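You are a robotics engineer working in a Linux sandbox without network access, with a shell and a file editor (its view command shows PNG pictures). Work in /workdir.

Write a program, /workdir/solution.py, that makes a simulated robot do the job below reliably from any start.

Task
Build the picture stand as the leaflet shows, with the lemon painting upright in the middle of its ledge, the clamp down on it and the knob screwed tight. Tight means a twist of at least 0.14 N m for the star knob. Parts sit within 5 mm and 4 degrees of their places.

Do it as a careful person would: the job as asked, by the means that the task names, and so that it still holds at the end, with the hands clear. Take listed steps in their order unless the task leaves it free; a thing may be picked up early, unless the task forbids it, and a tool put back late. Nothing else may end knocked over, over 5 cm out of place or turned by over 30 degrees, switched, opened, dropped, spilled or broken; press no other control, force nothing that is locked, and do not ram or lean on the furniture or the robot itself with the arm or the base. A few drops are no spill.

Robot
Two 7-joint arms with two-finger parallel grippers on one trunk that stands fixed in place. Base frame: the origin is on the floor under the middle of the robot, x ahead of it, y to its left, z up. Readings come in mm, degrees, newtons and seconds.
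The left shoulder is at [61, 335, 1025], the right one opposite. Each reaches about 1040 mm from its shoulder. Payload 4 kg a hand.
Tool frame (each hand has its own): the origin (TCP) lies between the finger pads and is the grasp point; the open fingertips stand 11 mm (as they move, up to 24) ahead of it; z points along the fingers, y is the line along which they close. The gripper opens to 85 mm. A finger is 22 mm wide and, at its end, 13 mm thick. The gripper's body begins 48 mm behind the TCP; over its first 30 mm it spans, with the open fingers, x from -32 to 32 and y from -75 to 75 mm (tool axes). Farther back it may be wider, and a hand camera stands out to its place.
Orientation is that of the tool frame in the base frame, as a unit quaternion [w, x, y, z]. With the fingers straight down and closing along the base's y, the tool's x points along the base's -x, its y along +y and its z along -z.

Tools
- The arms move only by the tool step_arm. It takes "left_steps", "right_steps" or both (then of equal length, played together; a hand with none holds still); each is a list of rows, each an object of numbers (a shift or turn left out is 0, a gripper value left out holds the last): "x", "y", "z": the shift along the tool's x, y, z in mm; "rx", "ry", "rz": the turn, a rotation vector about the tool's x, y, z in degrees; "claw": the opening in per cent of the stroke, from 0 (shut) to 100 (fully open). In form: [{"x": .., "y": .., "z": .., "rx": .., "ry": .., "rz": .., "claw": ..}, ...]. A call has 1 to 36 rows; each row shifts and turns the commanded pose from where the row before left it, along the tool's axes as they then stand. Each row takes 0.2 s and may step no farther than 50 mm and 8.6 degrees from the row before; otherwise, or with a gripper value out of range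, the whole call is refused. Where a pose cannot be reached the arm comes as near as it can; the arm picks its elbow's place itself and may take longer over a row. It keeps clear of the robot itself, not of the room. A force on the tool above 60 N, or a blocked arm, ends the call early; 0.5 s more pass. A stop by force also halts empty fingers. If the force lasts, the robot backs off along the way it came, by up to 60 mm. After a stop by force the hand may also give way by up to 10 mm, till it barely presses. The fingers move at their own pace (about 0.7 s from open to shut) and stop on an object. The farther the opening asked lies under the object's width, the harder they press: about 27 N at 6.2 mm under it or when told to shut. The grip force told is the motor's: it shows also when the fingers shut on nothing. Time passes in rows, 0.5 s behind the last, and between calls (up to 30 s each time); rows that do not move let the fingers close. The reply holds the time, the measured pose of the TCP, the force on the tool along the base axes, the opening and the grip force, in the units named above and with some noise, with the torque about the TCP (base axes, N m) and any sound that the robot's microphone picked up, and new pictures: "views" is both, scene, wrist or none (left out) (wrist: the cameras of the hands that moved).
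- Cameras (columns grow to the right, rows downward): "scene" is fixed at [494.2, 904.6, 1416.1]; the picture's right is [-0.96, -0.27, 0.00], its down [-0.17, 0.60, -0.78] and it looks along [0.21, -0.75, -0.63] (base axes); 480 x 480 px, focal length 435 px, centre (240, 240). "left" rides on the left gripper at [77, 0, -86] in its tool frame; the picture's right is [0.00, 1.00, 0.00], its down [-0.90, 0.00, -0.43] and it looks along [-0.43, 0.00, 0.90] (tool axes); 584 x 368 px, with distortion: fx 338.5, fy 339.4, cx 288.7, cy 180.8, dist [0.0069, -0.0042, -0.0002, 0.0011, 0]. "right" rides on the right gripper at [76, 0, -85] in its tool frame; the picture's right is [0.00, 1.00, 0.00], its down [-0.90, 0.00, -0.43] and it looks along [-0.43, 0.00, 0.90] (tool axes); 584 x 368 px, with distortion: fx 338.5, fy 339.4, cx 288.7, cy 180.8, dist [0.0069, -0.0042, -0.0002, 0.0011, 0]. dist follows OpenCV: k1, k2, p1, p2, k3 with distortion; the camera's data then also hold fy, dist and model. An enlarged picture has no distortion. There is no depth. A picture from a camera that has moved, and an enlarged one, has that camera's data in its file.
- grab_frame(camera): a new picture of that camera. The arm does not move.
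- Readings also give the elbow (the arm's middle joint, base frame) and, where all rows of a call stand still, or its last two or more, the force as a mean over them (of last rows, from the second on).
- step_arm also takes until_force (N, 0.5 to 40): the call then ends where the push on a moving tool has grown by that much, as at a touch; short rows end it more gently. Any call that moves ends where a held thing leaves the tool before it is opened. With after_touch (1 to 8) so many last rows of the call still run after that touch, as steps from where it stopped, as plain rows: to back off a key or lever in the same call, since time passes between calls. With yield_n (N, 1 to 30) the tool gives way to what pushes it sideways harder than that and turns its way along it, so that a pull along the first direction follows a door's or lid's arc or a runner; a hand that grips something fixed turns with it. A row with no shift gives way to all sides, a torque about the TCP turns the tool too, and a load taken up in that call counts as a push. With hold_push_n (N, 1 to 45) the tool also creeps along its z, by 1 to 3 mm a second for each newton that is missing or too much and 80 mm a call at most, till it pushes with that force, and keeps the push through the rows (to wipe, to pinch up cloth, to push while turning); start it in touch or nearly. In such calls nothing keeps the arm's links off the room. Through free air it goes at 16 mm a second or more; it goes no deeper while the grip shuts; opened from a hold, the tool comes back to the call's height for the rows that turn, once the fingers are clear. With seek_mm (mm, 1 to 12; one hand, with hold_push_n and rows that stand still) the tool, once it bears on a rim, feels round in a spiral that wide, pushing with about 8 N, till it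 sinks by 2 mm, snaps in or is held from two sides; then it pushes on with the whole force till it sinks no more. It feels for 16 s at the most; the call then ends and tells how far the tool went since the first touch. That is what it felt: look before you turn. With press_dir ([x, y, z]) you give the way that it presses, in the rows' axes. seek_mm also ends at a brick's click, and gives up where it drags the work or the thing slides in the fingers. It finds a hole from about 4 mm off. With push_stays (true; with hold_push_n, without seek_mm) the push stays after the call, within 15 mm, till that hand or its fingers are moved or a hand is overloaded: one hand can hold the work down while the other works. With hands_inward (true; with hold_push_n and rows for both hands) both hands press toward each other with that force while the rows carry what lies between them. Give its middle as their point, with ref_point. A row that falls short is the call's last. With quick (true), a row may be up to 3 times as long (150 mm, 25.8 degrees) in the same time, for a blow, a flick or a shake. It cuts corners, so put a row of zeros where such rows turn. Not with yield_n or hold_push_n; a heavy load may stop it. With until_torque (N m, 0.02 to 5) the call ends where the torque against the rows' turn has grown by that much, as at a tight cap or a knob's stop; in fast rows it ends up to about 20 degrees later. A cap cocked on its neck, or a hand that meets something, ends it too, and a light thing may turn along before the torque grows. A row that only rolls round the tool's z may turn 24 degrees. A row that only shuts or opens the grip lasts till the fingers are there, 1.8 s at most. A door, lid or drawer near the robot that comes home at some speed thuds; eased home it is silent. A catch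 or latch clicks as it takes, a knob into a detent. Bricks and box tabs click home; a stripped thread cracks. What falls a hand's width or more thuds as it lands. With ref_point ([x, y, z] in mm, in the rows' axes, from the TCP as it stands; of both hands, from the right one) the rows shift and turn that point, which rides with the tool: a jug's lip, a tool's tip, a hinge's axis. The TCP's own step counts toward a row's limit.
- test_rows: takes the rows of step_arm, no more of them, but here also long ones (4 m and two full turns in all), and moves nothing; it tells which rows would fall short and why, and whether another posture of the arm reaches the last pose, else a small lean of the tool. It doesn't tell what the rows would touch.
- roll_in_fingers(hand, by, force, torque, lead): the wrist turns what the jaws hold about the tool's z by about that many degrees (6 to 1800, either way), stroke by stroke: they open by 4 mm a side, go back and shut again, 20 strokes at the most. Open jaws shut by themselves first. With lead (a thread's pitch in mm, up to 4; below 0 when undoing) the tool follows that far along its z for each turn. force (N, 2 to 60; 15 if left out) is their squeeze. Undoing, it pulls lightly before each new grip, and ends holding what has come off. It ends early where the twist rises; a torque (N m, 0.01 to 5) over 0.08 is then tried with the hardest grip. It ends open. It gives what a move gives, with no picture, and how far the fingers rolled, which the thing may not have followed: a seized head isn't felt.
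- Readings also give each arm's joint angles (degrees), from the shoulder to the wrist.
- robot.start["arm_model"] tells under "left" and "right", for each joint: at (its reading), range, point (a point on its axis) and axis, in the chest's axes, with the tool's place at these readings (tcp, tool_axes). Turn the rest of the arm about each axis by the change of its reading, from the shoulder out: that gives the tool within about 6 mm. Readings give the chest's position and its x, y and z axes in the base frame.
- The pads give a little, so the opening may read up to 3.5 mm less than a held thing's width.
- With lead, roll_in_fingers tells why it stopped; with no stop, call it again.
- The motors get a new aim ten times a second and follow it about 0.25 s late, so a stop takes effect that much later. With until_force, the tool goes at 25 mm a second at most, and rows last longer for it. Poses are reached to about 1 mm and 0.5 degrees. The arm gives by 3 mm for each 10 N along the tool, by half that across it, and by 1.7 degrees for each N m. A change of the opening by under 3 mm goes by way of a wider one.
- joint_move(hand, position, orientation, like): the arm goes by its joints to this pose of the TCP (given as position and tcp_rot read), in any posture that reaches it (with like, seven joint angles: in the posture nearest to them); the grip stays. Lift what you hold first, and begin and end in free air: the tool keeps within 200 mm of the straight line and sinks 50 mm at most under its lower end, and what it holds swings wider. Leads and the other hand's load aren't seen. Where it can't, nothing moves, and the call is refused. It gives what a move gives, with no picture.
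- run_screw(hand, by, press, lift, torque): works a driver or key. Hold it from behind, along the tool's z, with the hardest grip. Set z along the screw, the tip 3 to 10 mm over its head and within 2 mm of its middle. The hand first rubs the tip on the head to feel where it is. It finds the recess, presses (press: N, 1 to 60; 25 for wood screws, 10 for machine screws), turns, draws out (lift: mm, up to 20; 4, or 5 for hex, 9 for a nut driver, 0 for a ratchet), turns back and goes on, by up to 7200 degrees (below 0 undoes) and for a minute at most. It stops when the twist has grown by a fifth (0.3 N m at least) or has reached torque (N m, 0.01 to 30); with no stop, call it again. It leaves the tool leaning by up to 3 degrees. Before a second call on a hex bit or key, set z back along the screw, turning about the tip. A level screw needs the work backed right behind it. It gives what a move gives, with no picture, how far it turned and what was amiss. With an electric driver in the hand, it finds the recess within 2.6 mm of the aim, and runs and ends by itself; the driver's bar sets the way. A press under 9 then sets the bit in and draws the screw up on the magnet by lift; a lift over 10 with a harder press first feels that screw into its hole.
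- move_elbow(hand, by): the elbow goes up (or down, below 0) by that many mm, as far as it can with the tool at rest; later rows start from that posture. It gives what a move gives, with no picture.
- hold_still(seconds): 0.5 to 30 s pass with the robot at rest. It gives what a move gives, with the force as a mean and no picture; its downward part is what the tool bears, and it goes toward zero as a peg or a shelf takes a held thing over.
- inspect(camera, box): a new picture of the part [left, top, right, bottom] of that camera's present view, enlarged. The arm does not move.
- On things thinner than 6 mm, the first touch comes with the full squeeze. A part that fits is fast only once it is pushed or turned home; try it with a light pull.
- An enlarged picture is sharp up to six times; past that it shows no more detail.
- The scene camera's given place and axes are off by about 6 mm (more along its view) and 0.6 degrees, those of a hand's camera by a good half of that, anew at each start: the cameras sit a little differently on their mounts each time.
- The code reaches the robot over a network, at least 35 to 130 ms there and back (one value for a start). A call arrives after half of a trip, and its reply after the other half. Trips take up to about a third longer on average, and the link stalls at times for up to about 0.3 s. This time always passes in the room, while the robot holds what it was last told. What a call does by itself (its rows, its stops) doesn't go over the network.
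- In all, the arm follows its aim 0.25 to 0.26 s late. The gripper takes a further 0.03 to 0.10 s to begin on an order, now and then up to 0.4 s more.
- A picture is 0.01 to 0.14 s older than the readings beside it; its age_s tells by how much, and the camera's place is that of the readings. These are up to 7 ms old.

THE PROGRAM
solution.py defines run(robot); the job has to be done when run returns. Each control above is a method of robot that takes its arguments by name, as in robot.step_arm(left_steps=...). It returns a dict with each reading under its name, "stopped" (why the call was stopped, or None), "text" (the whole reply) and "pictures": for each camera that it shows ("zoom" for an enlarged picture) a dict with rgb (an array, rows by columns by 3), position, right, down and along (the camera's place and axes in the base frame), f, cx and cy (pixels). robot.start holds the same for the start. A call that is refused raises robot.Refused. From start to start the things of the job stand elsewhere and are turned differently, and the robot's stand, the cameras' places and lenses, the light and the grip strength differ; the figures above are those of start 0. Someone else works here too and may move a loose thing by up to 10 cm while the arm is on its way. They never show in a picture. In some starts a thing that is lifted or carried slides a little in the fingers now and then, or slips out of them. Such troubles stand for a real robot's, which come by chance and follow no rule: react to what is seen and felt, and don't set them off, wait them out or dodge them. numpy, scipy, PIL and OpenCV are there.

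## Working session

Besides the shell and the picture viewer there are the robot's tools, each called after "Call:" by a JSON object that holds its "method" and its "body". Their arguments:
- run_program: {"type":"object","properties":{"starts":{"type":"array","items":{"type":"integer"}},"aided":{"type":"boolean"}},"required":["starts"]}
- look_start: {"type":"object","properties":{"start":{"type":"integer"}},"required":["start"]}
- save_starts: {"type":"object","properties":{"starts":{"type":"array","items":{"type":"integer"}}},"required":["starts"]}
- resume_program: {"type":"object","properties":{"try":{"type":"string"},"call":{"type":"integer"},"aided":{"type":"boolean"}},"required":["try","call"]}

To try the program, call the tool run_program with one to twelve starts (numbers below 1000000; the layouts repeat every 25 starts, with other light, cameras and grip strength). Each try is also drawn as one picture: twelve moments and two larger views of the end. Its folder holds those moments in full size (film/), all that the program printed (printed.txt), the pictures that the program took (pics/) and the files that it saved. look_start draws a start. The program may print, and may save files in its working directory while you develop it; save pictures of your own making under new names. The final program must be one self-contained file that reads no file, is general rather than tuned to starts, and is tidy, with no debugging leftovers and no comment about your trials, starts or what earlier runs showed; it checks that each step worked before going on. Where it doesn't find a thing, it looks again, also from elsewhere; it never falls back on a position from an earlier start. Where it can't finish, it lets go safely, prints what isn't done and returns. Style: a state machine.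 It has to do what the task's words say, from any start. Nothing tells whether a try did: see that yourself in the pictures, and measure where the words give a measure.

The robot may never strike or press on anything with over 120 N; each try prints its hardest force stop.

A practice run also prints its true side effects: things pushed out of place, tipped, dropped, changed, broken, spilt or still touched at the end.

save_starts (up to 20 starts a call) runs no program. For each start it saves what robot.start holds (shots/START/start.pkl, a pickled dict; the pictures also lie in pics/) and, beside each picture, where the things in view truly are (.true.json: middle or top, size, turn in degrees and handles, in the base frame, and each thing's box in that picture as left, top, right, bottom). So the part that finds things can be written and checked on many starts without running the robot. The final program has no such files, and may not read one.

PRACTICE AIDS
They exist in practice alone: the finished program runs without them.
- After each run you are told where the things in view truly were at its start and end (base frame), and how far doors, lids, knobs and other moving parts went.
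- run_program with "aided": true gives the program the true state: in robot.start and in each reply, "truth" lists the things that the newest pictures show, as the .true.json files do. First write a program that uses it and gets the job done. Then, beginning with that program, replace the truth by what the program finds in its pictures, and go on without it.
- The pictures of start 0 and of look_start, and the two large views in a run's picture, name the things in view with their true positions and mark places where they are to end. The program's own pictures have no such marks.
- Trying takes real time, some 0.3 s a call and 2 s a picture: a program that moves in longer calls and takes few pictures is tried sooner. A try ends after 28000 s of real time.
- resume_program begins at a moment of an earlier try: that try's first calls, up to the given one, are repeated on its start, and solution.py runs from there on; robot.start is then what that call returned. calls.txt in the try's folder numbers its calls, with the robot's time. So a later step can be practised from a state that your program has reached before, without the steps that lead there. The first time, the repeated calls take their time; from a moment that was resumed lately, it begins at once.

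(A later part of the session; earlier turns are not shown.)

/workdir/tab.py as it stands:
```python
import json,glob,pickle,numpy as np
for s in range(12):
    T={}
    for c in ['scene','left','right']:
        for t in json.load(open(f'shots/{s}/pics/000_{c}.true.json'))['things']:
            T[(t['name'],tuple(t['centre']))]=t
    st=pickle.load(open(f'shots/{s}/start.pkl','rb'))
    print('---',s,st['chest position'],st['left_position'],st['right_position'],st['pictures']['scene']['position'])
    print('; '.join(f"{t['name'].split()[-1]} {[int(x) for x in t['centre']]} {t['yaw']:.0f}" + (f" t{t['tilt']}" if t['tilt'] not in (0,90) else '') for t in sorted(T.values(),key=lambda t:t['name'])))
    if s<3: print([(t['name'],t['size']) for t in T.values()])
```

```bash
cd /workdir; cat dev/f_pic.py dev/g_shape.py dev/i_fit.py
```

```text
# ---------------------------------------------------------------- pictures

class Picture:
    """A hand camera's picture, tied to the pose that the tool had."""

    def __init__(self, data, arm, position, blockers):
        self.arm, self.blockers = arm, blockers
        self.rgb = np.ascontiguousarray(data["rgb"])
        self.height, self.width = self.rgb.shape[:2]
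        self.f = float(data["f"])
        self.centre = np.array([data["cx"], data["cy"]]) - 0.5
        if "dist" in data:
            given = np.array([[self.f, 0, self.centre[0]], [0, data["fy"], self.centre[1]], [0, 0, 1]])
            square = given.copy()
            square[1, 1] = self.f
            maps = cv2.initUndistortRectifyMap(given, np.array(data["dist"], float), None, square,
                                               (self.width, self.height), cv2.CV_32FC1)
            self.rgb = cv2.remap(self.rgb, *maps, cv2.INTER_CUBIC, borderMode=cv2.BORDER_REPLICATE)
        axes = Rotation.from_matrix(np.stack([data[k] for k in ("right", "down", "along")], 1))
        self.tool = frame(position, axes.as_matrix() @ CAMERA_MOUNT[:3, :3].T)
        self.tone = cv2.GaussianBlur(np.sqrt(self.rgb.astype(np.float32) / 255.0), (0, 0), 0.6)

    @property
    def pose(self):
        return self.tool @ self.arm.mount

    def project(self, points, pose=None):
        """Pixels and depths of base-frame points."""
        c = apply(inv(self.pose if pose is None else pose), points)
        depth = np.maximum(c[..., 2], 1e-3)
        return self.centre + self.f * c[..., :2] / depth[..., None], depth

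    def rays(self, pixels):
        xy = (pixels - self.centre) / self.f
        return np.concatenate([xy, np.ones(xy.shape[:-1] + (1,))], -1)

    def on_plane(self, pixels, z):
        T = self.pose
        d = self.rays(pixels) @ T[:3, :3].T
        return T[:3, 3] + d * (z - T[2, 3]) / d[..., 2:]

    def inside(self, pixels, border=0.0):
        return ((pixels >= border) & (pixels <= (self.width - 1 - border, self.height - 1 - border))).all(-1)

    def unblocked(self):
        """Mask of the pixels that the robot itself doesn't cover."""
        mask = np.full((self.height, self.width), 255, np.uint8)
        solids = Boxes(self.blockers.centre, self.blockers.axes,
                       self.blockers.half + self.blockers.radius[:, None] + 2.0, self.blockers.radius)
        for corners in solids.corners().reshape(-1, 8, 3):
            pixels, depth = self.project(corners)
            if depth.min() > 15.0:
                cv2.fillConvexPoly(mask, cv2.convexHull(pixels.clip(-4000, 4000).astype(np.int32)), 0)
        mask[:3] = mask[-3:] = mask[:, :3] = mask[:, -3:] = 0
        return mask

    def from_above(self, image, grid, z, mode=cv2.INTER_LINEAR):
        """The image redrawn on a level plane; rows run along x and columns along y."""
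        T = inv(self.pose)
        K = np.array([[self.f, 0, self.centre[0]], [0, self.f, self.centre[1]], [0, 0, 1]])
        plane = np.array([[0, grid.step, grid.x0], [grid.step, 0, grid.y0], [0, 0, z], [0, 0, 1]])
        H = K @ T[:3] @ plane
        out = cv2.warpPerspective(image, H, grid.shape[::-1], flags=mode | cv2.WARP_INVERSE_MAP)
        rows, columns = np.ogrid[:grid.shape[0], :grid.shape[1]]
        out[H[2, 0] * columns + H[2, 1] * rows + H[2, 2] < 20.0] = 0
        return out


class Grid:
    def __init__(self, x0, x1, y0, y1, step):
        self.x0, self.y0, self.step = x0, y0, step
        self.shape = (int((x1 - x0) / step), int((y1 - y0) / step))

    def place(self, row, column):
        return np.stack([self.x0 + row * self.step, self.y0 + column * self.step], -1)


def grain_matches(pictures, table):
    """Pixels of the same spots of the table's grain in pairs of pictures."""
    grid = Grid(450.0, 1050.0, -700.0, 850.0, 1.0)
    maps = []
    for picture in pictures:
        grey = picture.from_above(picture.tone.mean(2), grid, table, cv2.INTER_CUBIC)
        detail = cv2.GaussianBlur(grey, (0, 0), 0.9) - cv2.GaussianBlur(grey, (0, 0), 4.0)
        detail /= np.sqrt(cv2.GaussianBlur(detail ** 2, (0, 0), 8.0)) + 0.002
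        seen = picture.from_above(picture.unblocked(), grid, table, cv2.INTER_NEAREST)
        calm = cv2.blur(np.abs(cv2.GaussianBlur(grey, (0, 0), 2.0) - cv2.GaussianBlur(grey, (0, 0), 6.0)), (5, 5))
        usable = cv2.erode(seen & ((calm < 0.022) * np.uint8(255)), np.ones((25, 25), np.uint8))
        maps.append((np.clip(128 + 45 * detail, 0, 255).astype(np.uint8), usable))
    matches = []
    for i, j in itertools.combinations(range(len(pictures)), 2):
        spots = cv2.goodFeaturesToTrack(maps[i][0], 150, 0.05, 14, mask=maps[i][1] & maps[j][1], blockSize=11)
        if spots is None:
            continue
        spots = spots[:, 0].astype(int)
        spots = spots[((spots > 30) & (spots < np.array(grid.shape[::-1]) - 31)).all(1)]
        start = []
        for c, r in spots:
            score = cv2.matchTemplate(maps[j][0][r - 30:r + 31, c - 30:c + 31],
                                      maps[i][0][r - 13:r + 14, c - 13:c + 14], cv2.TM_CCOEFF_NORMED)
            _, best, _, (dc, dr) = cv2.minMaxLoc(score)
            if best > 0.65:
                start.append((c, r, c + dc - 17, r + dr - 17))
        if len(start) < 6:
            continue
        a, b = (np.array(start, np.float32)[:, k:k + 2].copy() for k in (0, 2))
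        b, found, _ = cv2.calcOpticalFlowPyrLK(maps[i][0], maps[j][0], a, b, winSize=(25, 25), maxLevel=0,
                                               flags=cv2.OPTFLOW_USE_INITIAL_FLOW)
        pixels = []
        for picture, spot in ((pictures[i], a), (pictures[j], b)):
            xy = grid.place(spot[:, 1], spot[:, 0])[found[:, 0] > 0].astype(float)
            pixels.append(picture.project(np.c_[xy, np.full(len(xy), table)])[0])
        matches.append((pictures[i], pictures[j], *pixels))
    return matches


def calibrate(arms, pictures):
    """Finds where the cameras sit on their mounts; returns the table's height."""
    def residuals(x):
        for arm, v in zip(arms, x[:12].reshape(2, 6)):
            arm.mount = frame(CAMERA_MOUNT[:3, 3] + v[:3], CAMERA_MOUNT[:3, :3] @ rot(v[3:]))
        z = TABLE_HEIGHT + x[12]
        return np.concatenate([(p.on_plane(a, z) - q.on_plane(b, z))[:, :2] for p, q, a, b in matches])

    def solve(x, scales, table_spread):
        spread = np.r_[np.tile([3.0, 3.0, 6.0, 0.5, 0.5, 0.5], 2), table_spread]
        share = np.concatenate([np.full(len(m[2]), 10.0 / (10 + len(m[2]))) for m in matches])
        for scale in scales:
            r = residuals(x)
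            J = np.stack([(residuals(x + 0.01 * e) - r).ravel() / 0.01 for e in np.eye(13)], 1)
            w = np.repeat(3.0 * share / (1.0 + (r ** 2).sum(1) / scale ** 2) ** 2, 2)
            x = x - np.linalg.solve((J.T * w) @ J + np.diag(spread ** -2.0), (J.T * w) @ r.ravel() + x / spread ** 2)
        return x

    x = np.zeros(13)
    for scales in ((8.0, 4.0, 2.0, 1.0, 0.7), (1.0, 0.7, 0.7, 0.7)):
        matches = grain_matches(pictures, TABLE_HEIGHT + x[12])
        if sum(len(m[2]) for m in matches) < 60:
            raise Trouble("too little of the table's grain was seen to calibrate the cameras")
        x = solve(x, scales, 30.0)
        residuals(x)
    free = x[12]
    if abs(x[12]) < 3.0:
        x = solve(x, (0.7, 0.7), 0.02)
    if np.median(np.linalg.norm(residuals(x), axis=1)) > 1.0:
        raise Trouble("the cameras' calibration did not settle")
    print("table", free, np.median(np.linalg.norm(residuals(x), axis=1)), x.round(2))  # DEV
    return TABLE_HEIGHT + x[12]


# ------------------------------------------------------------ part models

class Shape:
    """A rigid model: boxes for collisions and hiding, edge samples for matching pictures."""

    def __init__(self):
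        self.boxes = Boxes.of([])
        self.rows = np.zeros((0, 14))

    def edge(self, a, b, n1, n2, radius):
        """A convex edge from a to b between faces with normals n1 and n2, rounded by radius."""
        a, b, n1, n2 = (np.asarray(v, float) for v in (a, b, n1, n2))
        length = np.linalg.norm(b - a)
        n = int(length / 1.5 + 0.73)
        ends = min(0.3, (min(radius, 3.0) + 0.5) / length) if n > 2 else 0.0
        t = ends + (1 - 2 * ends) * (np.arange(n) + 0.5) / max(n, 1)
        core = a + t[:, None] * (b - a) - radius * (n1 + n2) / (1.0 + n1 @ n2)
        rest = np.r_[unit(b - a), n1, n2, radius, length / max(n, 1)]
        self.rows = np.r_[self.rows, np.c_[core, np.tile(rest, (n, 1))]]

    def outline(self, points, normal, radius, closed=True):
        """The rim of a face; the face lies to the left, seen from outside."""
        points = np.asarray(points, float)
        for a, b in zip(points if closed else points[:-1], np.roll(points, -1, 0)):
            self.edge(a, b, normal, unit(np.cross(b - a, normal)), radius)

    def block(self, span, radius=1.0, T=np.eye(4), edges=True):
        box = Boxes.of([span]).at(T)
        self.boxes = Boxes.join([self.boxes, box])
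        c, A, h = box.centre[0], box.axes[0].T, box.half[0]
        for i, s, t in itertools.product(range(3 * edges), (-1, 1), (-1, 1)):
            j, k = (i + 1) % 3, (i + 2) % 3
            middle = c + s * h[j] * A[j] + t * h[k] * A[k]
            self.edge(middle - h[i] * A[i], middle + h[i] * A[i], s * A[j], t * A[k], radius)

    def hole(self, x, z, half_x, half_y, up, T=np.eye(4)):
        corners = [(x + s * half_x, t * half_y, z) for s, t in ((1, 1), (1, -1), (-1, -1), (-1, 1))]
        self.outline(apply(T, corners[::up]), up * T[:3, 2], 1.5)

    def ring(self, T, radius, inward=False, rounding=0.3):
        a = np.linspace(0, 2 * np.pi, max(12, int(radius * 3)), endpoint=False)[::-1 if inward else 1]
        self.outline(apply(T, radius * 1.01 * np.c_[np.cos(a), np.sin(a), 0 * a]), T[:3, 2], rounding)

    def rod(self, radius, z0, z1):
        side = radius * 0.7
        self.block((-side, side, -side, side, z0, z1), edges=False)
        for s, t in itertools.product((-1, 1), repeat=2):
            self.edge((s * radius, t * radius, z0), (s * radius, t * radius, z1), s * EX, t * EY, radius)

    def finish(self):
        """Drops the samples that lie on joints between blocks."""
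        core, n1, n2, radius = self.rows[:, :3], self.rows[:, 6:9], self.rows[:, 9:12], self.rows[:, 12:13]
        corner = core + radius * (n1 + n2) / (1.0 + (n1 * n2).sum(1, keepdims=True))
        covered = []
        for a, b in ((1, 1), (1, -1), (-1, 1)):
            d = (corner + 0.6 * (a * n1 + b * n2))[:, None] - self.boxes.centre
            covered.append((np.abs(np.einsum("pbi,bij->pbj", d, self.boxes.axes)) < self.boxes.half).all(2).any(1))
        rim = ~covered[0] & ~covered[1] & covered[2]
        self.rows = self.rows[~np.any(covered, 0) | (rim & (radius[:, 0] == 1.5)) | (radius[:, 0] < 0.5)]
        corners = self.boxes.corners()
        self.middle = (corners.min(0) + corners.max(0)) / 2
        self.size = np.linalg.norm(corners - self.middle, axis=1).max()
        return self


# ----------------------------------------------------------- model fitting

def visible_edges(shape, T, picture, blockers, spacing=4.0):
    """Edge samples in view: model points, model tangents, whether outline, and length in mm."""
    camera = picture.pose
    eye = apply(inv(T), camera[:3, 3])
    pixel = np.linalg.norm(eye - shape.middle) / picture.f
    stride = max(1, int(spacing * pixel / 1.5))
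    rows = shape.rows[stride // 2::stride]
    core, tangent, n1, n2, radius = rows[:, :3], rows[:, 3:6], rows[:, 6:9], rows[:, 9:12], rows[:, 12:13]
    view = unit(eye - core)
    f1, f2 = (view * n1).sum(1), (view * n2).sum(1)
    crease = (f1 > 0.06) & (f2 > 0.06)
    side = unit(np.cross(tangent, view))
    side *= np.sign((side * (n1 + n2)).sum(1, keepdims=True))
    normal = np.where(crease[:, None], unit(n1 + n2), side)
    points = core + radius * normal
    keep = np.maximum(f1, f2) > 0.0
    keep &= ~(crease & ((radius[:, 0] > 2.5) | ((n1 * n2).sum(1) > 0.5)))
    keep &= np.abs((tangent * view).sum(1)) < 0.95
    keep &= picture.inside(picture.project(apply(T, points), camera)[0], 5.0)
    index = np.flatnonzero(keep)
    index = index[~hidden(eye, points[index] + 1.2 * view[index], shape.boxes, 1.0)]
    index = index[~hidden(camera[:3, 3], apply(T, points[index] + 1.2 * view[index]), blockers, 0.3)]
    return points[index], tangent[index], ~crease[index], rows[index, 13] * stride


def image_normals(picture, T, points, tangents):
    pixels, depth = picture.project(apply(T, points))
    along = unit(picture.project(apply(T, points + 0.5 * tangents))[0] - pixels)
    return pixels, along, along[:, ::-1] * (1, -1), depth / picture.f


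def edge_candidates(picture, pixels, along, normals, reach):
    """Offsets in pixels and strengths of the three best edges across each sample."""
    offsets = np.arange(-reach - 3, reach + 4, dtype=float)
    spots = (pixels[:, None, None] + normals[:, None, None] * offsets[:, None]
             + along[:, None, None] * np.array([-3.0, -1.0, 1.0, 3.0])[:, None, None]).astype(np.float32)
    spots = spots.reshape(len(pixels), -1, 2)
    profile = cv2.remap(picture.tone, spots, None, cv2.INTER_LINEAR, borderMode=cv2.BORDER_REPLICATE)
    profile = profile.reshape(len(pixels), 4, -1, 3).mean(1)
    slope = (profile[:, 3:-1] - profile[:, 1:-3]) * 0.75 + (profile[:, 4:] - profile[:, :-4]) * 0.125
    chroma = slope - slope.mean(2, keepdims=True)
    g = np.sqrt((slope ** 2).mean(2) + 6.0 * (chroma ** 2).mean(2))
    left, middle, right = g[:, :-2], g[:, 1:-1], g[:, 2:]
    strength = np.where((middle >= left) & (middle > right), middle, 0.0)
    fine = offsets[3:-3] + 0.5 * (left - right) / np.minimum(left - 2 * middle + right, -1e-6)
    best = np.argsort(-strength, 1)[:, :3]
    return np.take_along_axis(fine, best, 1), np.take_along_axis(strength, best, 1)


class Evidence:
    """The edges found in some pictures near where a model pose predicts them."""

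    def __init__(self, shape, poses, pictures, blockers, reach):
        self.items = []
        for T, picture, solids in zip(poses, pictures, blockers):
            points, tangents, outline, length = visible_edges(shape, T, picture, solids)
            if len(points) < 4:
                continue
            pixels, along, normals, scale = image_normals(picture, T, points, tangents)
            span = int(np.clip(reach / np.median(scale), 3, 45))
            offsets, strength = edge_candidates(picture, pixels, along, normals, span)
            quality = strength ** 2 / (strength ** 2 + 0.025 ** 2) * (strength > 0.008)
            quality *= 0.5 + 0.5 * strength / (strength.max(1, keepdims=True) + 1e-6)
            self.items.append(dict(picture=picture, points=points, normals=normals, scale=scale, length=length,
                                   outline=outline, quality=quality,
                                   found=(pixels * normals).sum(1)[:, None] + offsets))

    @staticmethod
    def misses(item, T):
        """Distances in mm from the predicted edge to each candidate."""
        pixels = item["picture"].project(apply(T, item["points"]))[0]
        return (item["found"] - (pixels * item["normals"]).sum(1)[:, None]) * item["scale"][:, None]

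    @staticmethod
    def pull(item, T, slack):
        """Residual and weight of each sample, with the candidates judged at the given slack."""
        sigma = np.hypot(np.where(item["outline"], 0.2, 0.4), 0.35 * item["scale"])
        width = np.hypot(slack, 1.5 * sigma)
        miss = Evidence.misses(item, T)
        like = item["quality"] / (1.0 + (miss / width[:, None]) ** 2 / 2) ** 2
        best = like.argmax(1)[:, None]
        miss, like = (np.take_along_axis(v, best, 1)[:, 0] for v in (miss, like))
        return miss, like, like * item["length"] / 15.0 / (sigma ** 2 + 0.25 * slack ** 2)


class Fit:
    def __init__(self, pose, support, seen, spread):
        self.pose, self.support, self.seen, self.spread = pose, support, seen, spread


def fit_pose(shape, T, pictures, blockers, spread, reach=6.0, axes=None, anchor=None, carriers=None):
    """Refines pose T on the pictures' edges.

    spread holds the prior's six deviations (mm, degrees) along the given axes about the anchor's
    point. With carriers, T is relative to each picture's carrier frame, as for a held part.
    """
    carriers = carriers or [np.eye(4)] * len(pictures)
    pivot = frame(apply(T, shape.middle) if anchor is None else anchor, axes)
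    local = inv(pivot) @ T
    spread = np.asarray(spread, float)
    free = np.flatnonzero(spread > 0)
    x, H, support, seen = np.zeros(6), np.eye(len(free)), 0.0, 0.0

    def posed(v):
        return pivot @ frame(v[:3], rot(v[3:])) @ local

    schedule = [reach]
    while schedule[-1] > 1.0:
        schedule.append(schedule[-1] / 2)
    for window in schedule:
        evidence = Evidence(shape, [C @ posed(x) for C in carriers], pictures, blockers, window + 0.5)
        frames = [carriers[pictures.index(item["picture"])] for item in evidence.items]
        now, nudged = posed(x), [posed(x + 0.01 * np.eye(6)[k]) for k in free]
        slopes = [np.stack([(Evidence.misses(item, C @ now) - Evidence.misses(item, C @ P))[:, 0] / 0.01
                            for P in nudged], 1) for item, C in zip(evidence.items, frames)]
        for slack in window * np.array([0.5, 0.35, 0.25, 0.2] if window > 1.0 else [0.4, 0.2, 0.0, 0.0]):
            H, g = np.diag(spread[free] ** -2.0), -x[free] / spread[free] ** 2
            support = seen = 0.0
            now = posed(x)
            for item, C, J in zip(evidence.items, frames, slopes):
                miss, like, w = Evidence.pull(item, C @ now, slack)
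                H, g = H + (J.T * w) @ J, g + (J.T * w) @ miss
                counts = item["length"] * np.where(item["outline"], 1.0, 0.5)
                support, seen = support + like @ counts, seen + counts.sum()
            x[free] += np.linalg.solve(H, g)
    left = np.zeros(6)
    left[free] = np.sqrt(np.diag(np.linalg.inv(H)))
    return Fit(posed(x), support / max(seen, 1.0), seen, left)
```

```bash
cd /workdir; cat dev/off.py dev/t_collect.py; cat /tmp/dims.py
```

```text
import pickle,time,sys,glob
def load_code(*parts):
    src=''.join(open(f).read() for p in parts for f in sorted(glob.glob(f'/workdir/dev/{p}_*.py')))
    return src
class FakeRobot:
    class Refused(Exception): pass
    def __init__(s,start): s.start=start
import pickle,time
np.set_printoptions(precision=2,suppress=True,linewidth=170)
def run(robot):
    rig=Rig(robot); rng=np.random.default_rng(0); log=[]
    G=[Boxes.of([(470,1300,-700,1500,680,740),(-500,1400,-700,-560,0,2500),(940,1250,60,510,740,1020)])]
    for t in robot.start['truth']:
        s=np.array(t['size'])/2
        if t['tilt']==90: s=s[[0,2,1]]
        G.append(Boxes.of([(-s[0],s[0],-s[1],s[1],-s[2],s[2])]).at(frame(t['centre'],rot(EZ,t['yaw']))))
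    obst=Boxes.join(G)
    def space(a): return Space(a.kin,obst,Boxes.join([TRUNK,rig.other(a).boxes()]))
    def go(a,poses):
        S=space(a); i,q,sw,fl=S.postures(np.array(poses))
        ok=S.clearance(q)>15
        if not ok.any(): print('no posture'); return False
        q=q[ok]; q=q[np.argmin(np.abs((q-a.joints)*JOINT_COST).max(1)+0.3*np.abs(sw[ok]))]
        t=time.time(); path=S.route(a.joints,q,rng)
        if path is None: print('no path'); return False
        print('path',len(path),time.time()-t,q)
        last=a.joints
        for w in path:
            for l in S.legs(last,w):
                try: r=a.swing(l)
                except Trouble as e: print(e); return False
                print('  ',r,rig.readings['t'],a.joints-l)
            last=w
        return True
    def cams(target,dist,az,el,rolls=range(0,360,45)):
        z=rot(EZ,az)@rot(EY,el)@EX; x=rot(EZ,az)@EY
        C=frame(np.array(target)-dist*z,np.stack([x,np.cross(z,x),z],1))
        return [C@turn(EZ,r)@turn(EX,6)@inv(CAMERA_MOUNT) for r in rolls]
    def shot(h,name,target,dist,az,el,rads,rolls=range(0,360,45)):
        a=rig.arms[h]; print(h,name,az,el)
        if not go(a,cams(target,dist,az,el,rolls)): return
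        a.wait(0.8)
        f=robot.grab_frame(camera=h)['pictures'][h]
        zs=[]
        for off,rad in rads:
            d=np.array(target)+off-f['position'];z=d@f['along'];c=np.array([f['cx']+f['f']*(d@f['right'])/z,f['cy']+f['f']*(d@f['down'])/z]); r=rad*f['f']/z
            box=[max(0,c[0]-r*1.587),max(0,c[1]-r),min(584,c[0]+r*1.587),min(368,c[1]+r)]
            zs.append(robot.inspect(camera=h,box=[float(x) for x in box])['pictures']['zoom'])
        log.append(dict(name=name,h=h,zooms=zs,full=f,pose=a.pose,q=a.joints))
        pickle.dump(dict(log=log,start=robot.start),open('log.pkl','wb'))
    O=np.zeros(3)
    R=rig.arms['right'];L=rig.arms['left']
    for az,el,ro in [(0,65,0),(0,88,0),(40,70,0),(0,80,-60),(0,75,90),(70,60,0),(0,80,180)]:
        shot('right','survey',[700,-120,740],450,az,el,[],[ro])
    for az,el in [(100,30),(10,30),(-60,35),(30,85)]:
        shot('right','clamp',[712,-145,770],230,az,el,[(O,45)])
    for az,el in [(-10,10),(50,20)]:
        shot('right','knob',[601,-101,765],220,az,el,[(O,28)])
    for az,el in [(0,25),(70,35),(-60,30),(0,88)]:
        shot('right','ledge',[595,-270,765],260,az,el,[(O,80),(np.array([15,0,0]),35)])
    for az,el in [(-25,30),(50,40),(65,70)]:
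        shot('right','painting',[870,-208,826],340,az,el,[(O,130)])
    for az,el in [(80,40),(80,78),(0,25),(30,55)]:
        shot('right','base',[713,56,766],330,az,el,[(O,130),(np.array([-4,-22,20]),35),(np.array([-94,-4,20]),35)])
    go(R,[frame([430,-300,1080],np.diag([-1.,1,-1]))])
    for az,el,ro in [(0,65,0),(0,88,0),(-40,70,0),(0,80,-60),(0,75,90),(-70,60,0),(0,80,180)]:
        shot('left','survey',[680,250,740],450,az,el,[],[ro])
    for az,el in [(-90,40),(-50,60)]:
        shot('left','base',[713,56,766],330,az,el,[(O,130)])
    for az,el in [(-65,25),(-100,45)]:
        shot('left','painting',[870,-208,826],500,az,el,[(O,130)])
    for az,el in [(0,40),(-90,45),(-90,85)]:
        shot('left','sticks',[660,290,750],330,az,el,[(O,130),(np.array([125,-45,0]),55)])
        shot('left','rail',[642,502,750],280,az,el,[(O,100),(O,30)])
    shot('left','trunk',[60,-100,850],700,-120,30,[])
    shot('left','trunk',[60,0,850],500,-150,60,[])
exec(open('/workdir/dev/off.py').read()); exec(load_code(*'abcdefgi'))
np.set_printoptions(precision=2,suppress=True,linewidth=170)
D=pickle.load(open('runs/007_start0/log.pkl','rb'));L=D['log']
rig=Rig(FakeRobot(D['start'])); arms=[rig.arms[h] for h in HANDS]
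for a,m in zip(arms,pickle.load(open('dev/cal7.pkl','rb'))): a.mount=m
def pic(l,d): return Picture(d,rig.arms[l['h']],l['pose'][:3,3],finger_boxes(85).at(l['pose']).grown(2))
def ledge(d):
    s=Shape(); s.block((-110,110,d['y0'],d['y1'],0,d['fz'])); s.block((-110,110,d['y0'],d['ly'],d['fz']-.01,d['lz']))
    s.block((-d['sx'],d['sx'],d['sy0'],d['sy1'],0,d['sz']))
    s.hole(0,d['sz'],d['hx'],d['hy'],1); s.hole(0,0,d['hx'],d['hy'],-1); return s.finish()
def clamp(d):
    s=Shape(); X=d['x']; s.block((-X,X,d['y0'],d['y1'],0,d['z'])); s.block((-X,X,d['jy'],d['y0'],0,d['jz'])); s.block((-X,X,d['jy'],d['ly'],d['lz'],0))
    s.hole(0,d['z'],d['hx'],d['hy'],1); s.hole(0,0,d['hx'],d['hy'],-1)
    T=shift(0,d['iy'],d['iz'])@turn(EX,90); s.ring(T,d['ro']); s.ring(T,d['ri'],True)
    return s.finish()
def rail(d):
    s=Shape(); s.block((-d['x'],d['x'],-d['y'],d['y'],0,d['z']))
    s.hole(0,d['z'],d['hx'],d['hy'],1); s.hole(d['px'],d['z'],d['tx'],d['ty'],1);s.hole(-d['px'],d['z'],d['tx'],d['ty'],1); return s.finish()
def post(d):
    s=Shape(); s.block((-d['x'],d['x'],-d['y'],d['y'],0,d['z'])); s.block((-d['tx'],d['tx'],-d['ty'],d['ty'],d['z'],d['tz'])); return s.finish()
def mast(d):
    s=Shape(); s.block((-d['x'],d['x'],-d['y'],d['y'],0,270));s.block((-d['x'],d['x'],-d['y'],d['y'],270,290),edges=False); return s.finish()
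def base(d):
    s=Shape()
    for k in(1,-1): s.block((k*d['x0'],k*d['x1'],-d['y'],d['y'],0,d['z']),3.0)
    s.block((-d['x0']-3,d['x0']+3,d['by0'],d['by1'],d['bz0'],d['bz1']),3.0)
    T=shift(0,d['my'],d['mz'])@turn(EX,-d['tilt'])
    s.block((-d['x0'],d['x0'],d['f'],d['b'],-d['h'],0),1.0,T)
    s.hole(0,0,d['hx'],d['hy'],1,T)
    for k in(1,-1): s.hole(k*d['px'],0,d['tx'],d['ty'],1,T@shift(y=d['py']))
    return s.finish()
def painting(d):
    s=Shape(); s.block((-d['x'],d['x'],-d['y'],d['y'],6,d['z'])); return s.finish()
def rest(d):
    s=Shape(); s.block((-d['x'],d['x'],-d['y'],-d['s'],0,d['z']));s.block((-d['x'],d['x'],d['s'],d['y'],0,d['z'])); return s.finish()
def knob(d):
    s=Shape(); s.rod(d['sr'],0,d['z1']); s.rod(d['cr'],d['z1'],d['z2']); s.ring(shift(z=d['z1'])@turn(EX,180),d['cr'],rounding=.45)
    a=np.arange(12)*np.pi/6; r=np.where(np.arange(12)%2,d['ri'],d['ro']); P=np.c_[r*np.cos(a),r*np.sin(a),0*a]
    s.outline(P+d['z3']*EZ,EZ,1.0); s.outline(P[::-1]+d['z2']*EZ,-EZ,1.0)
    for k in range(0,12,2): s.edge(P[k]+d['z2']*EZ,P[k]+d['z3']*EZ,unit(np.cross(P[k]-P[k-1],EZ)),unit(np.cross(P[k+1]-P[k],EZ)),2.0)
    for k in range(3): s.block((-7,7,-12,12,d['z2'],d['z3']),T=turn(EZ,60*k),edges=False)
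    return s.finish()
def pl(x,y,yaw,z=740): return frame((x,y,z),rot(EZ,yaw))
LIE=turn(EX,-90)
M={'ledge':(ledge,dict(y0=-45,y1=-12,fz=12,ly=-37,lz=24,sx=24,sy0=-16,sy1=16,sz=36,hx=14.5,hy=7.5),pl(595,-270,-88)@shift(y=14.5),lambda d:np.eye(4),['ledge']),
'clamp':(clamp,dict(x=25,y0=-18,y1=15,z=54,jy=-44,jz=8,ly=-37,lz=-8,hx=14.5,hy=7.5,iy=-18.5,iz=38,ro=5.5,ri=3),pl(712,-145,10)@shift(y=-23),lambda d:shift(z=d['y1'])@LIE,['clamp','knob']),
'rail':(rail,dict(x=110,y=14,z=18,hx=14.5,hy=7.5,px=92,tx=6.5,ty=6),pl(642,502,-27),lambda d:np.eye(4),['rail']),
'post':(post,dict(x=10,y=8,z=163,tx=6,ty=5.5,tz=181),pl(661,292,-95)@shift(y=-90.5),lambda d:shift(z=d['y'])@LIE,['sticks']),
'mast':(mast,dict(x=14,y=7),pl(672,232,-92)@shift(y=-145),lambda d:shift(z=d['y'])@LIE,['sticks']),
'base':(base,dict(x0=114,x1=136,y=102.5,z=36,by0=63,by1=87,bz0=10,bz1=30,my=-15,mz=46,tilt=12,f=-28,b=18,h=38,hx=14.5,hy=7.5,px=92,tx=10.5,ty=8.5,py=0),pl(713,56,-11),lambda d:np.eye(4),['base','survey']),
'painting':(painting,dict(x=100,y=8.5,z=166),pl(870,-208,-115),lambda d:np.eye(4),['painting']),
'rest':(rest,dict(x=60,y=35,s=10,z=22),pl(870,-208,-115),lambda d:np.eye(4),['painting']),
'knob':(knob,dict(sr=3,z1=12,cr=7,z2=29,z3=43,ri=12.3,ro=15.4),pl(601,-101,94),lambda d:np.eye(4),['knob','survey']),
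}
for name in sys.argv[1:]:
    fn,d,T0,rest_,names=M[name]; keys=list(d)
    P=[pic(l,z) for l in L if l['name'] in names for z in (l['zooms'] or [l['full']])]
    others=Boxes.join([M[k][0](M[k][1]).boxes.at(M[k][2]@M[k][3](M[k][1])) for k in M if k!=name])
    x=np.r_[0,0,0,[d[k] for k in keys]]*1.;x0=x.copy()
    if name=='knob':
        F=[fit_pose(fn(d),T0@turn(EZ,a),P,[Boxes.join([p.blockers,others]) for p in P],[2,2,0,0,0,10],3) for a in (0,20,40)]
        T0=max(F,key=lambda f:f.support).pose; print([f.support for f in F])
    def build(x):
        dd=dict(zip(keys,x[3:])); s=fn(dd); return s,T0@frame((x[0],x[1],0),rot(EZ,x[2]))@rest_(dd)
    for window in [8,8,6,5,4,3,3,2,2,1.5,1,1,1,1]:
        s,T=build(x); n=len(s.rows)
        ev=Evidence(s,[T]*len(P),P,[Boxes.join([p.blockers,others]) for p in P],window+.5)
        B=[build(x+1e-4*e) for e in np.eye(len(x))]
        H=np.eye(len(x))/9.;g=(x0-x)/9.;sup=0;N=0
        for it in ev.items:
            idx=np.array([np.argmin(np.abs(np.linalg.norm(s.rows[:,:3]-p,axis=1)-s.rows[:,12])+np.abs(((s.rows[:,:3]-p)*s.rows[:,3:6]).sum(1))) for p in it['points']])
            miss,like,w=Evidence.pull(it,T,window*.35 if window>1 else 0); m0=Evidence.misses(it,T)[:,0]; J=[]
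            for s2,T2 in B:
                if len(s2.rows)!=n: J.append(0*m0);continue
                nrm=unit(it['points']-s.rows[idx,:3])
                it2=dict(it,points=s2.rows[idx,:3]+nrm*s2.rows[idx,12:13]); J.append((m0-Evidence.misses(it2,T2)[:,0])/1e-4)
            J=np.array(J).T; H+=(J.T*w)@J; g+=(J.T*w)@miss; sup+=like.sum();N+=len(like)
        x+=np.linalg.solve(H,g)
    print(name,'support',round(sup/N,2),x[:3],{k:round(float(v),2) for k,v in zip(keys,x[3:])})
    ims=[]
    for it in ev.items[:12]:
        p=it['picture'];im=p.rgb[:368].copy(); miss,like,w=Evidence.pull(it,T,0)
        for (u,v),l in zip(p.project(apply(T,it['points']))[0],like): cv2.circle(im,(int(u*16),int(v*16)),16,(0,255,0) if l>.3 else (255,0,255),-1,cv2.LINE_AA,4)
        ims.append(im)
    ims+=[ims[0]*0]*(-len(ims)%3)
    cv2.imwrite(f'/tmp/{name}.png',np.concatenate([np.concatenate(ims[i:i+3],1) for i in range(0,len(ims),3)])[...,::-1])
```

```bash
cd /workdir; sed -i "s/my=-15,mz=46,tilt=12,f=-28,b=18/my=-23,mz=46,tilt=12,f=-26,b=22/; s/px=92,tx=10.5,ty=8.5,py=0/px=90,tx=10.5,ty=8.5,py=0/" /tmp/dims.py; sed -i 's/for window in \[8,8,6,5,4,3,3,2,2,1.5,1,1,1,1\]/for window in [6,5,4,3,3,2,2,1.5,1,1,1,1]/' /tmp/dims.py; time python3 /tmp/dims.py base; python3 tab.py | head -40; ls pics start0/pics
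```

```text
base support 0.74 [-0.54 -0.05 -0.26] {'x0': 114.37, 'x1': 135.51, 'y': 101.92, 'z': 37.84, 'by0': 62.41, 'by1': 87.38, 'bz0': 9.58, 'bz1': 28.83, 'my': -22.55, 'mz': 45.78, 'tilt': 11.91, 'f': -30.0, 'b': 21.9, 'h': 33.61, 'hx': 13.95, 'hy': 6.93, 'px': 89.91, 'tx': 9.9, 'ty': 7.91, 'py': -0.02}
--- 0 [0.2, -0.0, 1024.8] [439.5, 135.3, 1105.4] [429.0, -165.3, 1073.9] [ 494.2  904.6 1416.1]
clamp [712, -145, 769] 10; ledge [595, -270, 758] -88; block [695, -295, 749] -90; painting [870, -208, 826] -115; mast [672, 232, 747] -92; post [661, 292, 748] -95; post [606, 347, 748] -92; base [713, 56, 766] -11; knob [601, -101, 761] 94; rail [642, 502, 749] -27
[('stand base', [272.0, 205.0, 52.0]), ('long mast', [28.0, 14.0, 290.0]), ('side post', [20.0, 16.0, 181.0]), ('side post', [20.0, 16.0, 181.0]), ('canvas ledge', [220.0, 61.0, 36.0]), ('top rail', [220.0, 28.0, 18.0]), ('lemon painting', [200.0, 17.0, 160.0]), ('canvas clamp', [50.0, 62.0, 59.0]), ('star knob', [27.0, 30.0, 43.0]), ('knob block', [60.0, 60.0, 19.0])]
--- 1 [-0.1, 0.1, 1024.8] [444.1, 118.7, 1037.8] [477.7, -259.3, 1007.9] [ 348.2  820.2 1471. ]
clamp [695, -134, 769] -34; ledge [596, -228, 758] -84; block [695, -245, 749] -90; painting [828, -186, 826] -87; mast [695, 286, 747] -85; rest [828, -186, 751] -87; post [640, 341, 748] -88; post [637, 435, 748] -101; base [690, 91, 766] -26; knob [713, -346, 761] 102; rail [638, 534, 749] -4
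[('stand base', [272.0, 205.0, 52.0]), ('long mast', [28.0, 14.0, 290.0]), ('side post', [20.0, 16.0, 181.0]), ('side post', [20.0, 16.0, 181.0]), ('canvas ledge', [220.0, 61.0, 36.0]), ('top rail', [220.0, 28.0, 18.0]), ('lemon painting', [200.0, 17.0, 160.0]), ('canvas clamp', [50.0, 62.0, 59.0]), ('star knob', [27.0, 30.0, 43.0]), ('knob block', [60.0, 60.0, 19.0]), ('painting rest', [120.0, 70.0, 22.0])]
--- 2 [-0.0, -0.2, 1024.8] [522.4, 149.5, 1035.5] [433.3, -153.0, 1071.7] [  76.8  955.4 1671.8]
clamp [903, -125, 769] -107; ledge [545, -230, 758] 91; block [695, -245, 749] -90; painting [795, -235, 826] -88; mast [671, 261, 747] -92; post [708, 357, 748] -88; post [629, 416, 748] -86; base [672, 65, 766] 166; knob [685, -161, 761] -3; rail [653, 488, 749] -3
[('stand base', [272.0, 205.0, 52.0]), ('long mast', [28.0, 14.0, 290.0]), ('side post', [20.0, 16.0, 181.0]), ('side post', [20.0, 16.0, 181.0]), ('canvas ledge', [220.0, 61.0, 36.0]), ('top rail', [220.0, 28.0, 18.0]), ('lemon painting', [200.0, 17.0, 160.0]), ('canvas clamp', [50.0, 62.0, 59.0]), ('star knob', [27.0, 30.0, 43.0]), ('knob block', [60.0, 60.0, 19.0])]
--- 3 [0.0, 0.2, 1024.8] [373.4, 47.0, 1032.7] [427.0, -336.5, 1073.3] [ 334.2  399.6 1708.3]
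clamp [724, -273, 769] -95; ledge [607, -433, 758] 99; painting [952, -272, 826] -85; mast [702, 117, 747] -82; post [660, 188, 748] -96; post [662, 245, 748] -97; base [693, -74, 766] -167; knob [575, -243, 761] -48; rail [808, 357, 749] 154
--- 4 [0.1, 0.1, 1024.9] [514.0, 176.1, 1040.4] [502.9, -205.1, 1022.2] [ 379.6  849.8 1562.7]
clamp [708, -125, 769] -50; ledge [581, -263, 758] -94; block [695, -245, 749] -90; painting [880, -168, 826] -92; mast [649, 295, 747] -93; post [592, 350, 748] -94; post [638, 396, 748] -91; base [636, 96, 766] -99; knob [621, -104, 761] 137; rail [680, 544, 749] -71
--- 5 [0.0, 0.1, 1024.6] [517.3, 167.1, 1040.6] [417.4, -193.5, 1089.4] [ 134.4  927.7 1655.8]
clamp [822, -14, 769] -82; ledge [575, -283, 758] 91; painting [907, -229, 826] -57; mast [676, 203, 747] -90; post [670, 248, 748] -89; post [663, 293, 748] -90; base [657, 0, 766] -90; knob [523, -64, 761] 6; rail [712, 391, 749] -154
--- 6 [-0.0, 0.1, 1024.6] [438.0, 140.3, 1089.7] [488.6, -237.9, 1002.7] [-175.  1129.6 1967.7]
clamp [743, -130, 769] -154; ledge [627, -272, 758] -97; block [745, -245, 749] -90; painting [897, -216, 826] -78; mast [711, 275, 747] -97; post [670, 354, 748] -87; post [703, 394, 748] -90; base [738, 118, 766] 0; knob [723, -349, 761] 115; rail [708, 488, 749] -24
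--- 7 [-0.1, -0.1, 1024.6] [431.4, 159.2, 1082.4] [438.7, -137.4, 1045.6] [ 396.2  934.6 1472.3]
clamp [675, -68, 769] 164; ledge [572, -116, 758] -90; block [695, -195, 749] -90; painting [840, -158, 826] -123; mast [719, 322, 747] -95; post [662, 382, 748] -92; post [736, 471, 748] -122; base [727, 139, 766] -175; knob [727, -292, 761] 158; rail [808, 595, 749] 6
--- 8 [0.0, 0.0, 1024.8] [419.4, 188.2, 1092.9] [422.5, -181.6, 1083.3] [ 450.5  593.  1688.4]
clamp [635, -382, 769] -116; ledge [533, -236, 758] 94; block [695, -295, 749] -90; painting [894, -154, 826] -103; mast [672, 244, 747] -91; post [615, 306, 748] -92; post [620, 380, 748] -89; base [661, 98, 766] -178; knob [619, -176, 761] 124; rail [698, 492, 749] 179
--- 9 [0.1, -0.1, 1024.8] [489.9, 235.3, 1029.4] [494.6, -225.6, 1018.4] [ 568.7  946.9 1464.9]
clamp [779, -335, 769] 171; ledge [598, -170, 758] 93; block [745, -245, 749] -90; painting [883, -190, 826] -59; mast [731, 273, 747] -89; post [674, 339, 748] -104; post [662, 412, 748] -92; base [732, 110, 766] 9; knob [722, -127, 761] -115; rail [720, 538, 749] -48
--- 10 [-0.2, 0.0, 1024.9] [498.9, 215.4, 1023.4] [429.8, -163.6, 1083.1] [ 258.6  774.5 1501.5]
clamp [806, 63, 769] 39; ledge [573, -278, 758] -79; block [695, -295, 749] -90; painting [811, -231, 826] -85; mast [690, 250, 747] -90; post [646, 303, 748] -96; post [640, 353, 748] -88; base [628, 52, 766] -92; knob [588, -129, 761] 154; rail [641, 487, 749] -136
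--- 11 [-0.2, -0.1, 1024.8] [531.6, 112.2, 1025.0] [505.7, -370.9, 1012.1] [ 109.8 1287.7 1955.9]
clamp [813, -440, 769] -46; ledge [573, -370, 758] 111; block [695, -395, 749] -90; painting [841, -236, 826] -82; mast [664, 112, 747] -99; rest [841, -236, 751] -82; post [729, 207, 748] -87; post [672, 287, 748] -65; base [649, -91, 766] -92; knob [688, -313, 761] 151; rail [700, 379, 749] -2
pics:

start0/pics:
000_left.json
000_left.png
000_right.json
000_right.png
000_scene.json
000_scene.png
real	1m9.923s
user	1m18.089s
sys	0m0.536s
```

View /tmp/base.png

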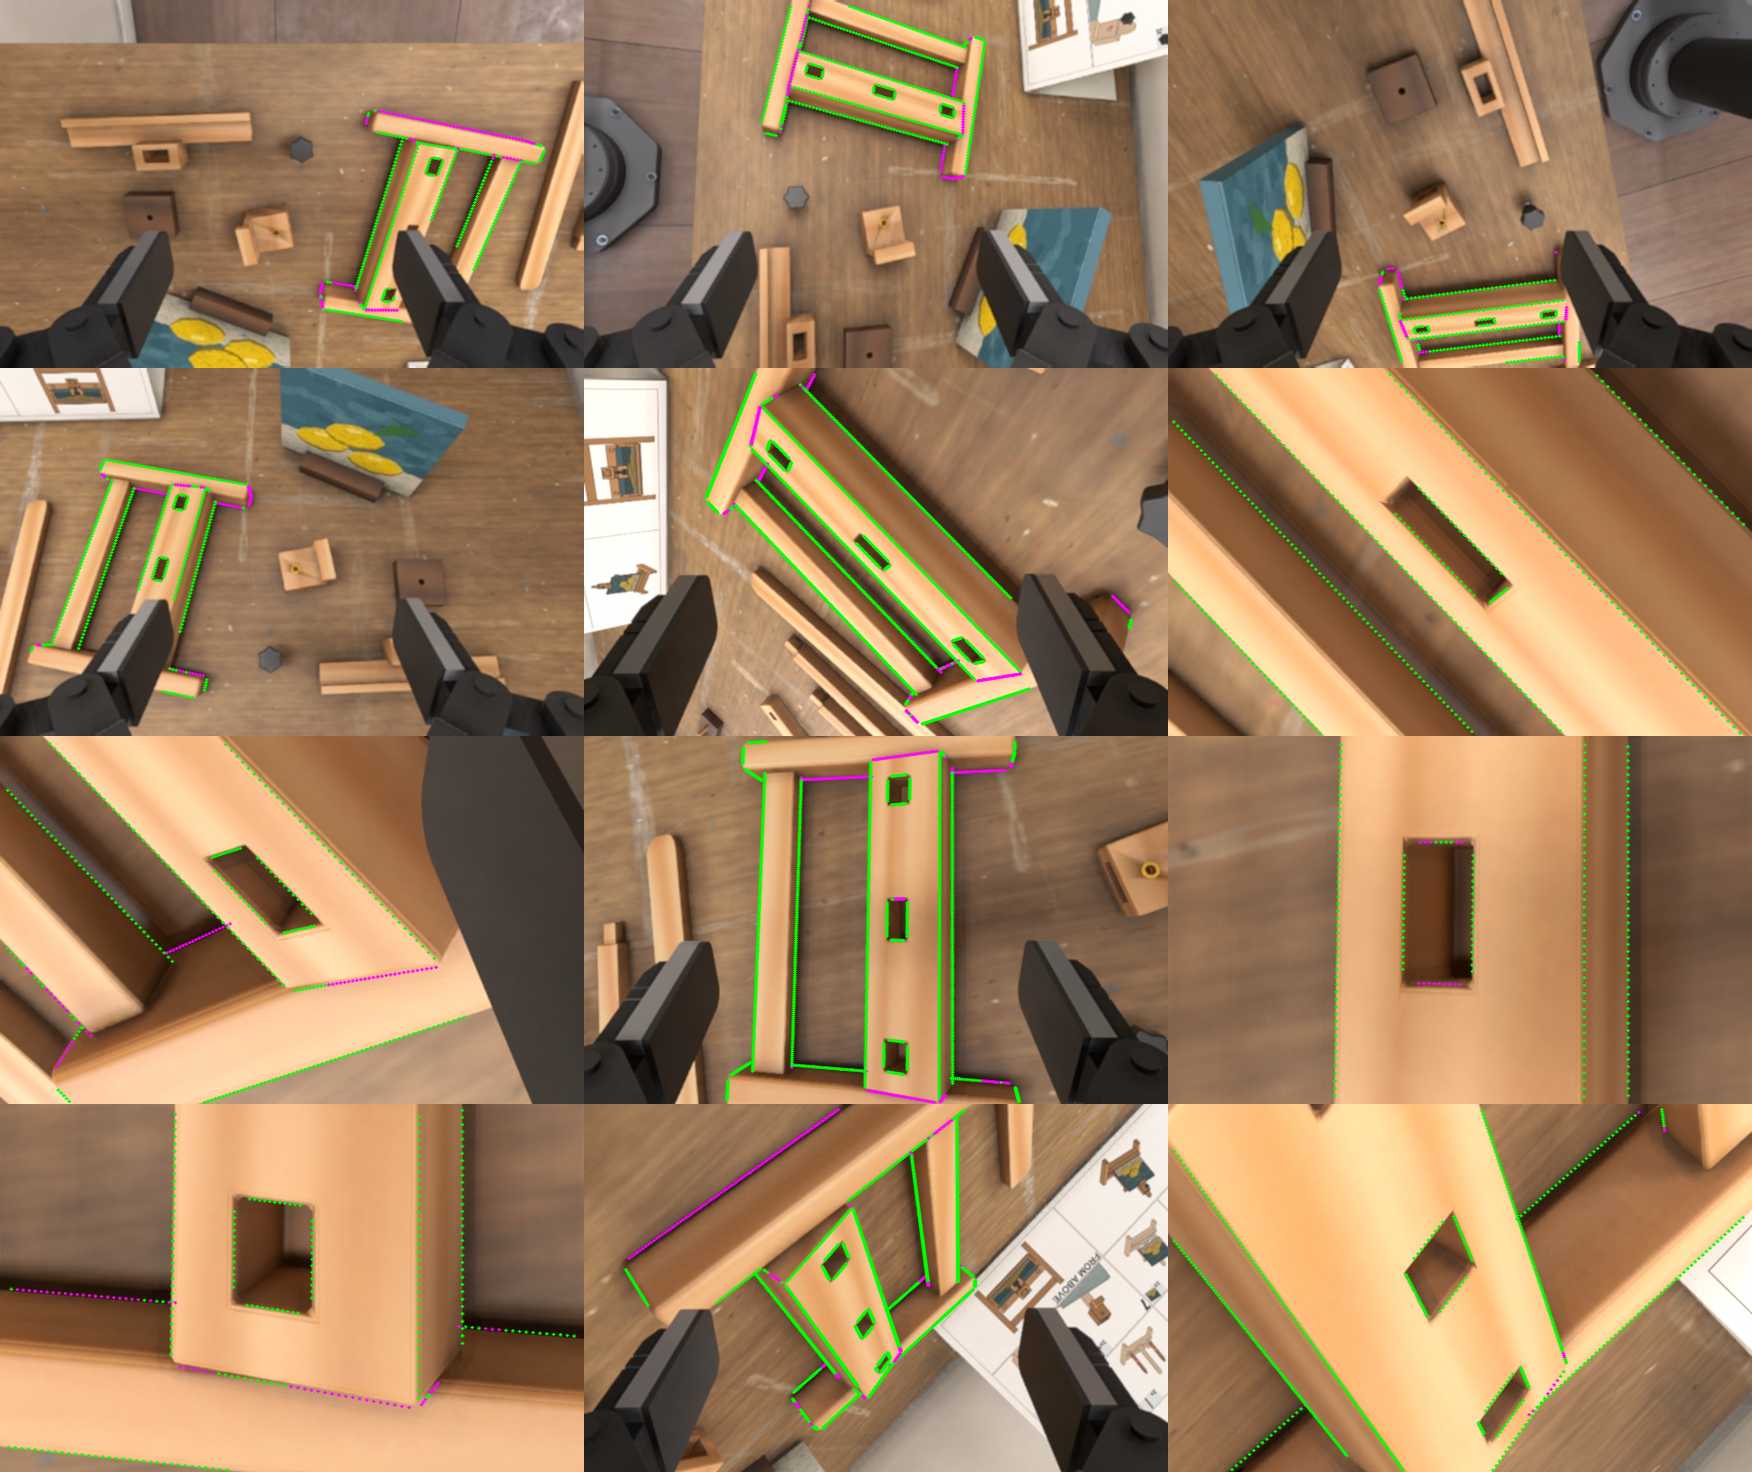

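View /workdir/start0/pics/000_scene.png

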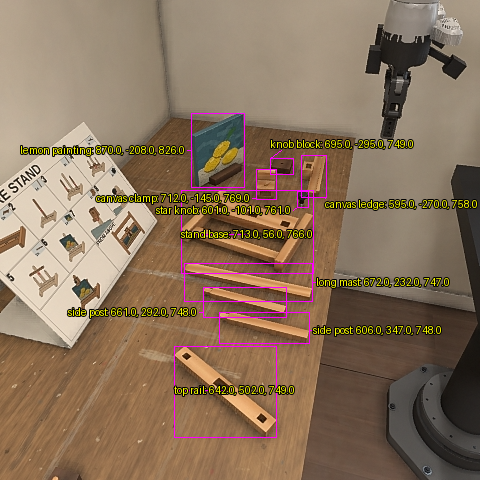

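```bash
cd /workdir; cat mont.py; python3 - <<'E'
import pickle,cv2,numpy as np
D=pickle.load(open('runs/007_start0/log.pkl','rb'));L=D['log']
ims=[]
for l in L:
    if l['name']=='base':
        ims.append(l['full']['rgb'][:368])
ims=ims[:6]
cv2.imwrite('/tmp/m.png',np.concatenate([np.concatenate(ims[i:i+3],1) for i in (0,3)])[...,::-1])
E
ls runs/*; ls runs/003_start0/pics | head -50
```

```text
import sys
from PIL import Image, ImageDraw
def mont(files,out,cols=2,scale=1.0):
    ims=[Image.open(f).convert('RGB') for f in files]
    ims=[i.resize((int(i.width*scale),int(i.height*scale)),Image.LANCZOS) for i in ims]
    w=max(i.width for i in ims);h=max(i.height for i in ims)
    rows=(len(ims)+cols-1)//cols
    M=Image.new('RGB',(w*cols,h*rows))
    for k,i in enumerate(ims):
        ImageDraw.Draw(i).text((3,3),'/'.join(files[k].split('/')[-3::2]),fill=(255,255,0))
        M.paste(i,((k%cols)*w,(k//cols)*h))
    M.save(out)
if __name__=='__main__':
    mont(sys.argv[4:],sys.argv[1],int(sys.argv[2]),float(sys.argv[3]))
runs/002_start0:
calls.txt
film
film.png
pics
printed.txt
solution.py

runs/003_start0:
calls.txt
film
film.png
pics
printed.txt
solution.py

runs/004_start0:
calls.txt
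film
film.png
log.pkl
pics
printed.txt
solution.py

runs/005_start0:
calls.txt
film
film.png
log.pkl
pics
printed.txt
solution.py

runs/006_start0:
calls.txt
film
film.png
pics
printed.txt
solution.py

runs/007_start0:
calls.txt
film
film.png
log.pkl
pics
printed.txt
solution.py
000_left.json
000_left.png
000_right.json
000_right.png
000_scene.json
000_scene.png
002_left.json
002_left.png
003_zoom.json
003_zoom.png
004_zoom.json
004_zoom.png
005_zoom.json
005_zoom.png
006_zoom.json
006_zoom.png
```

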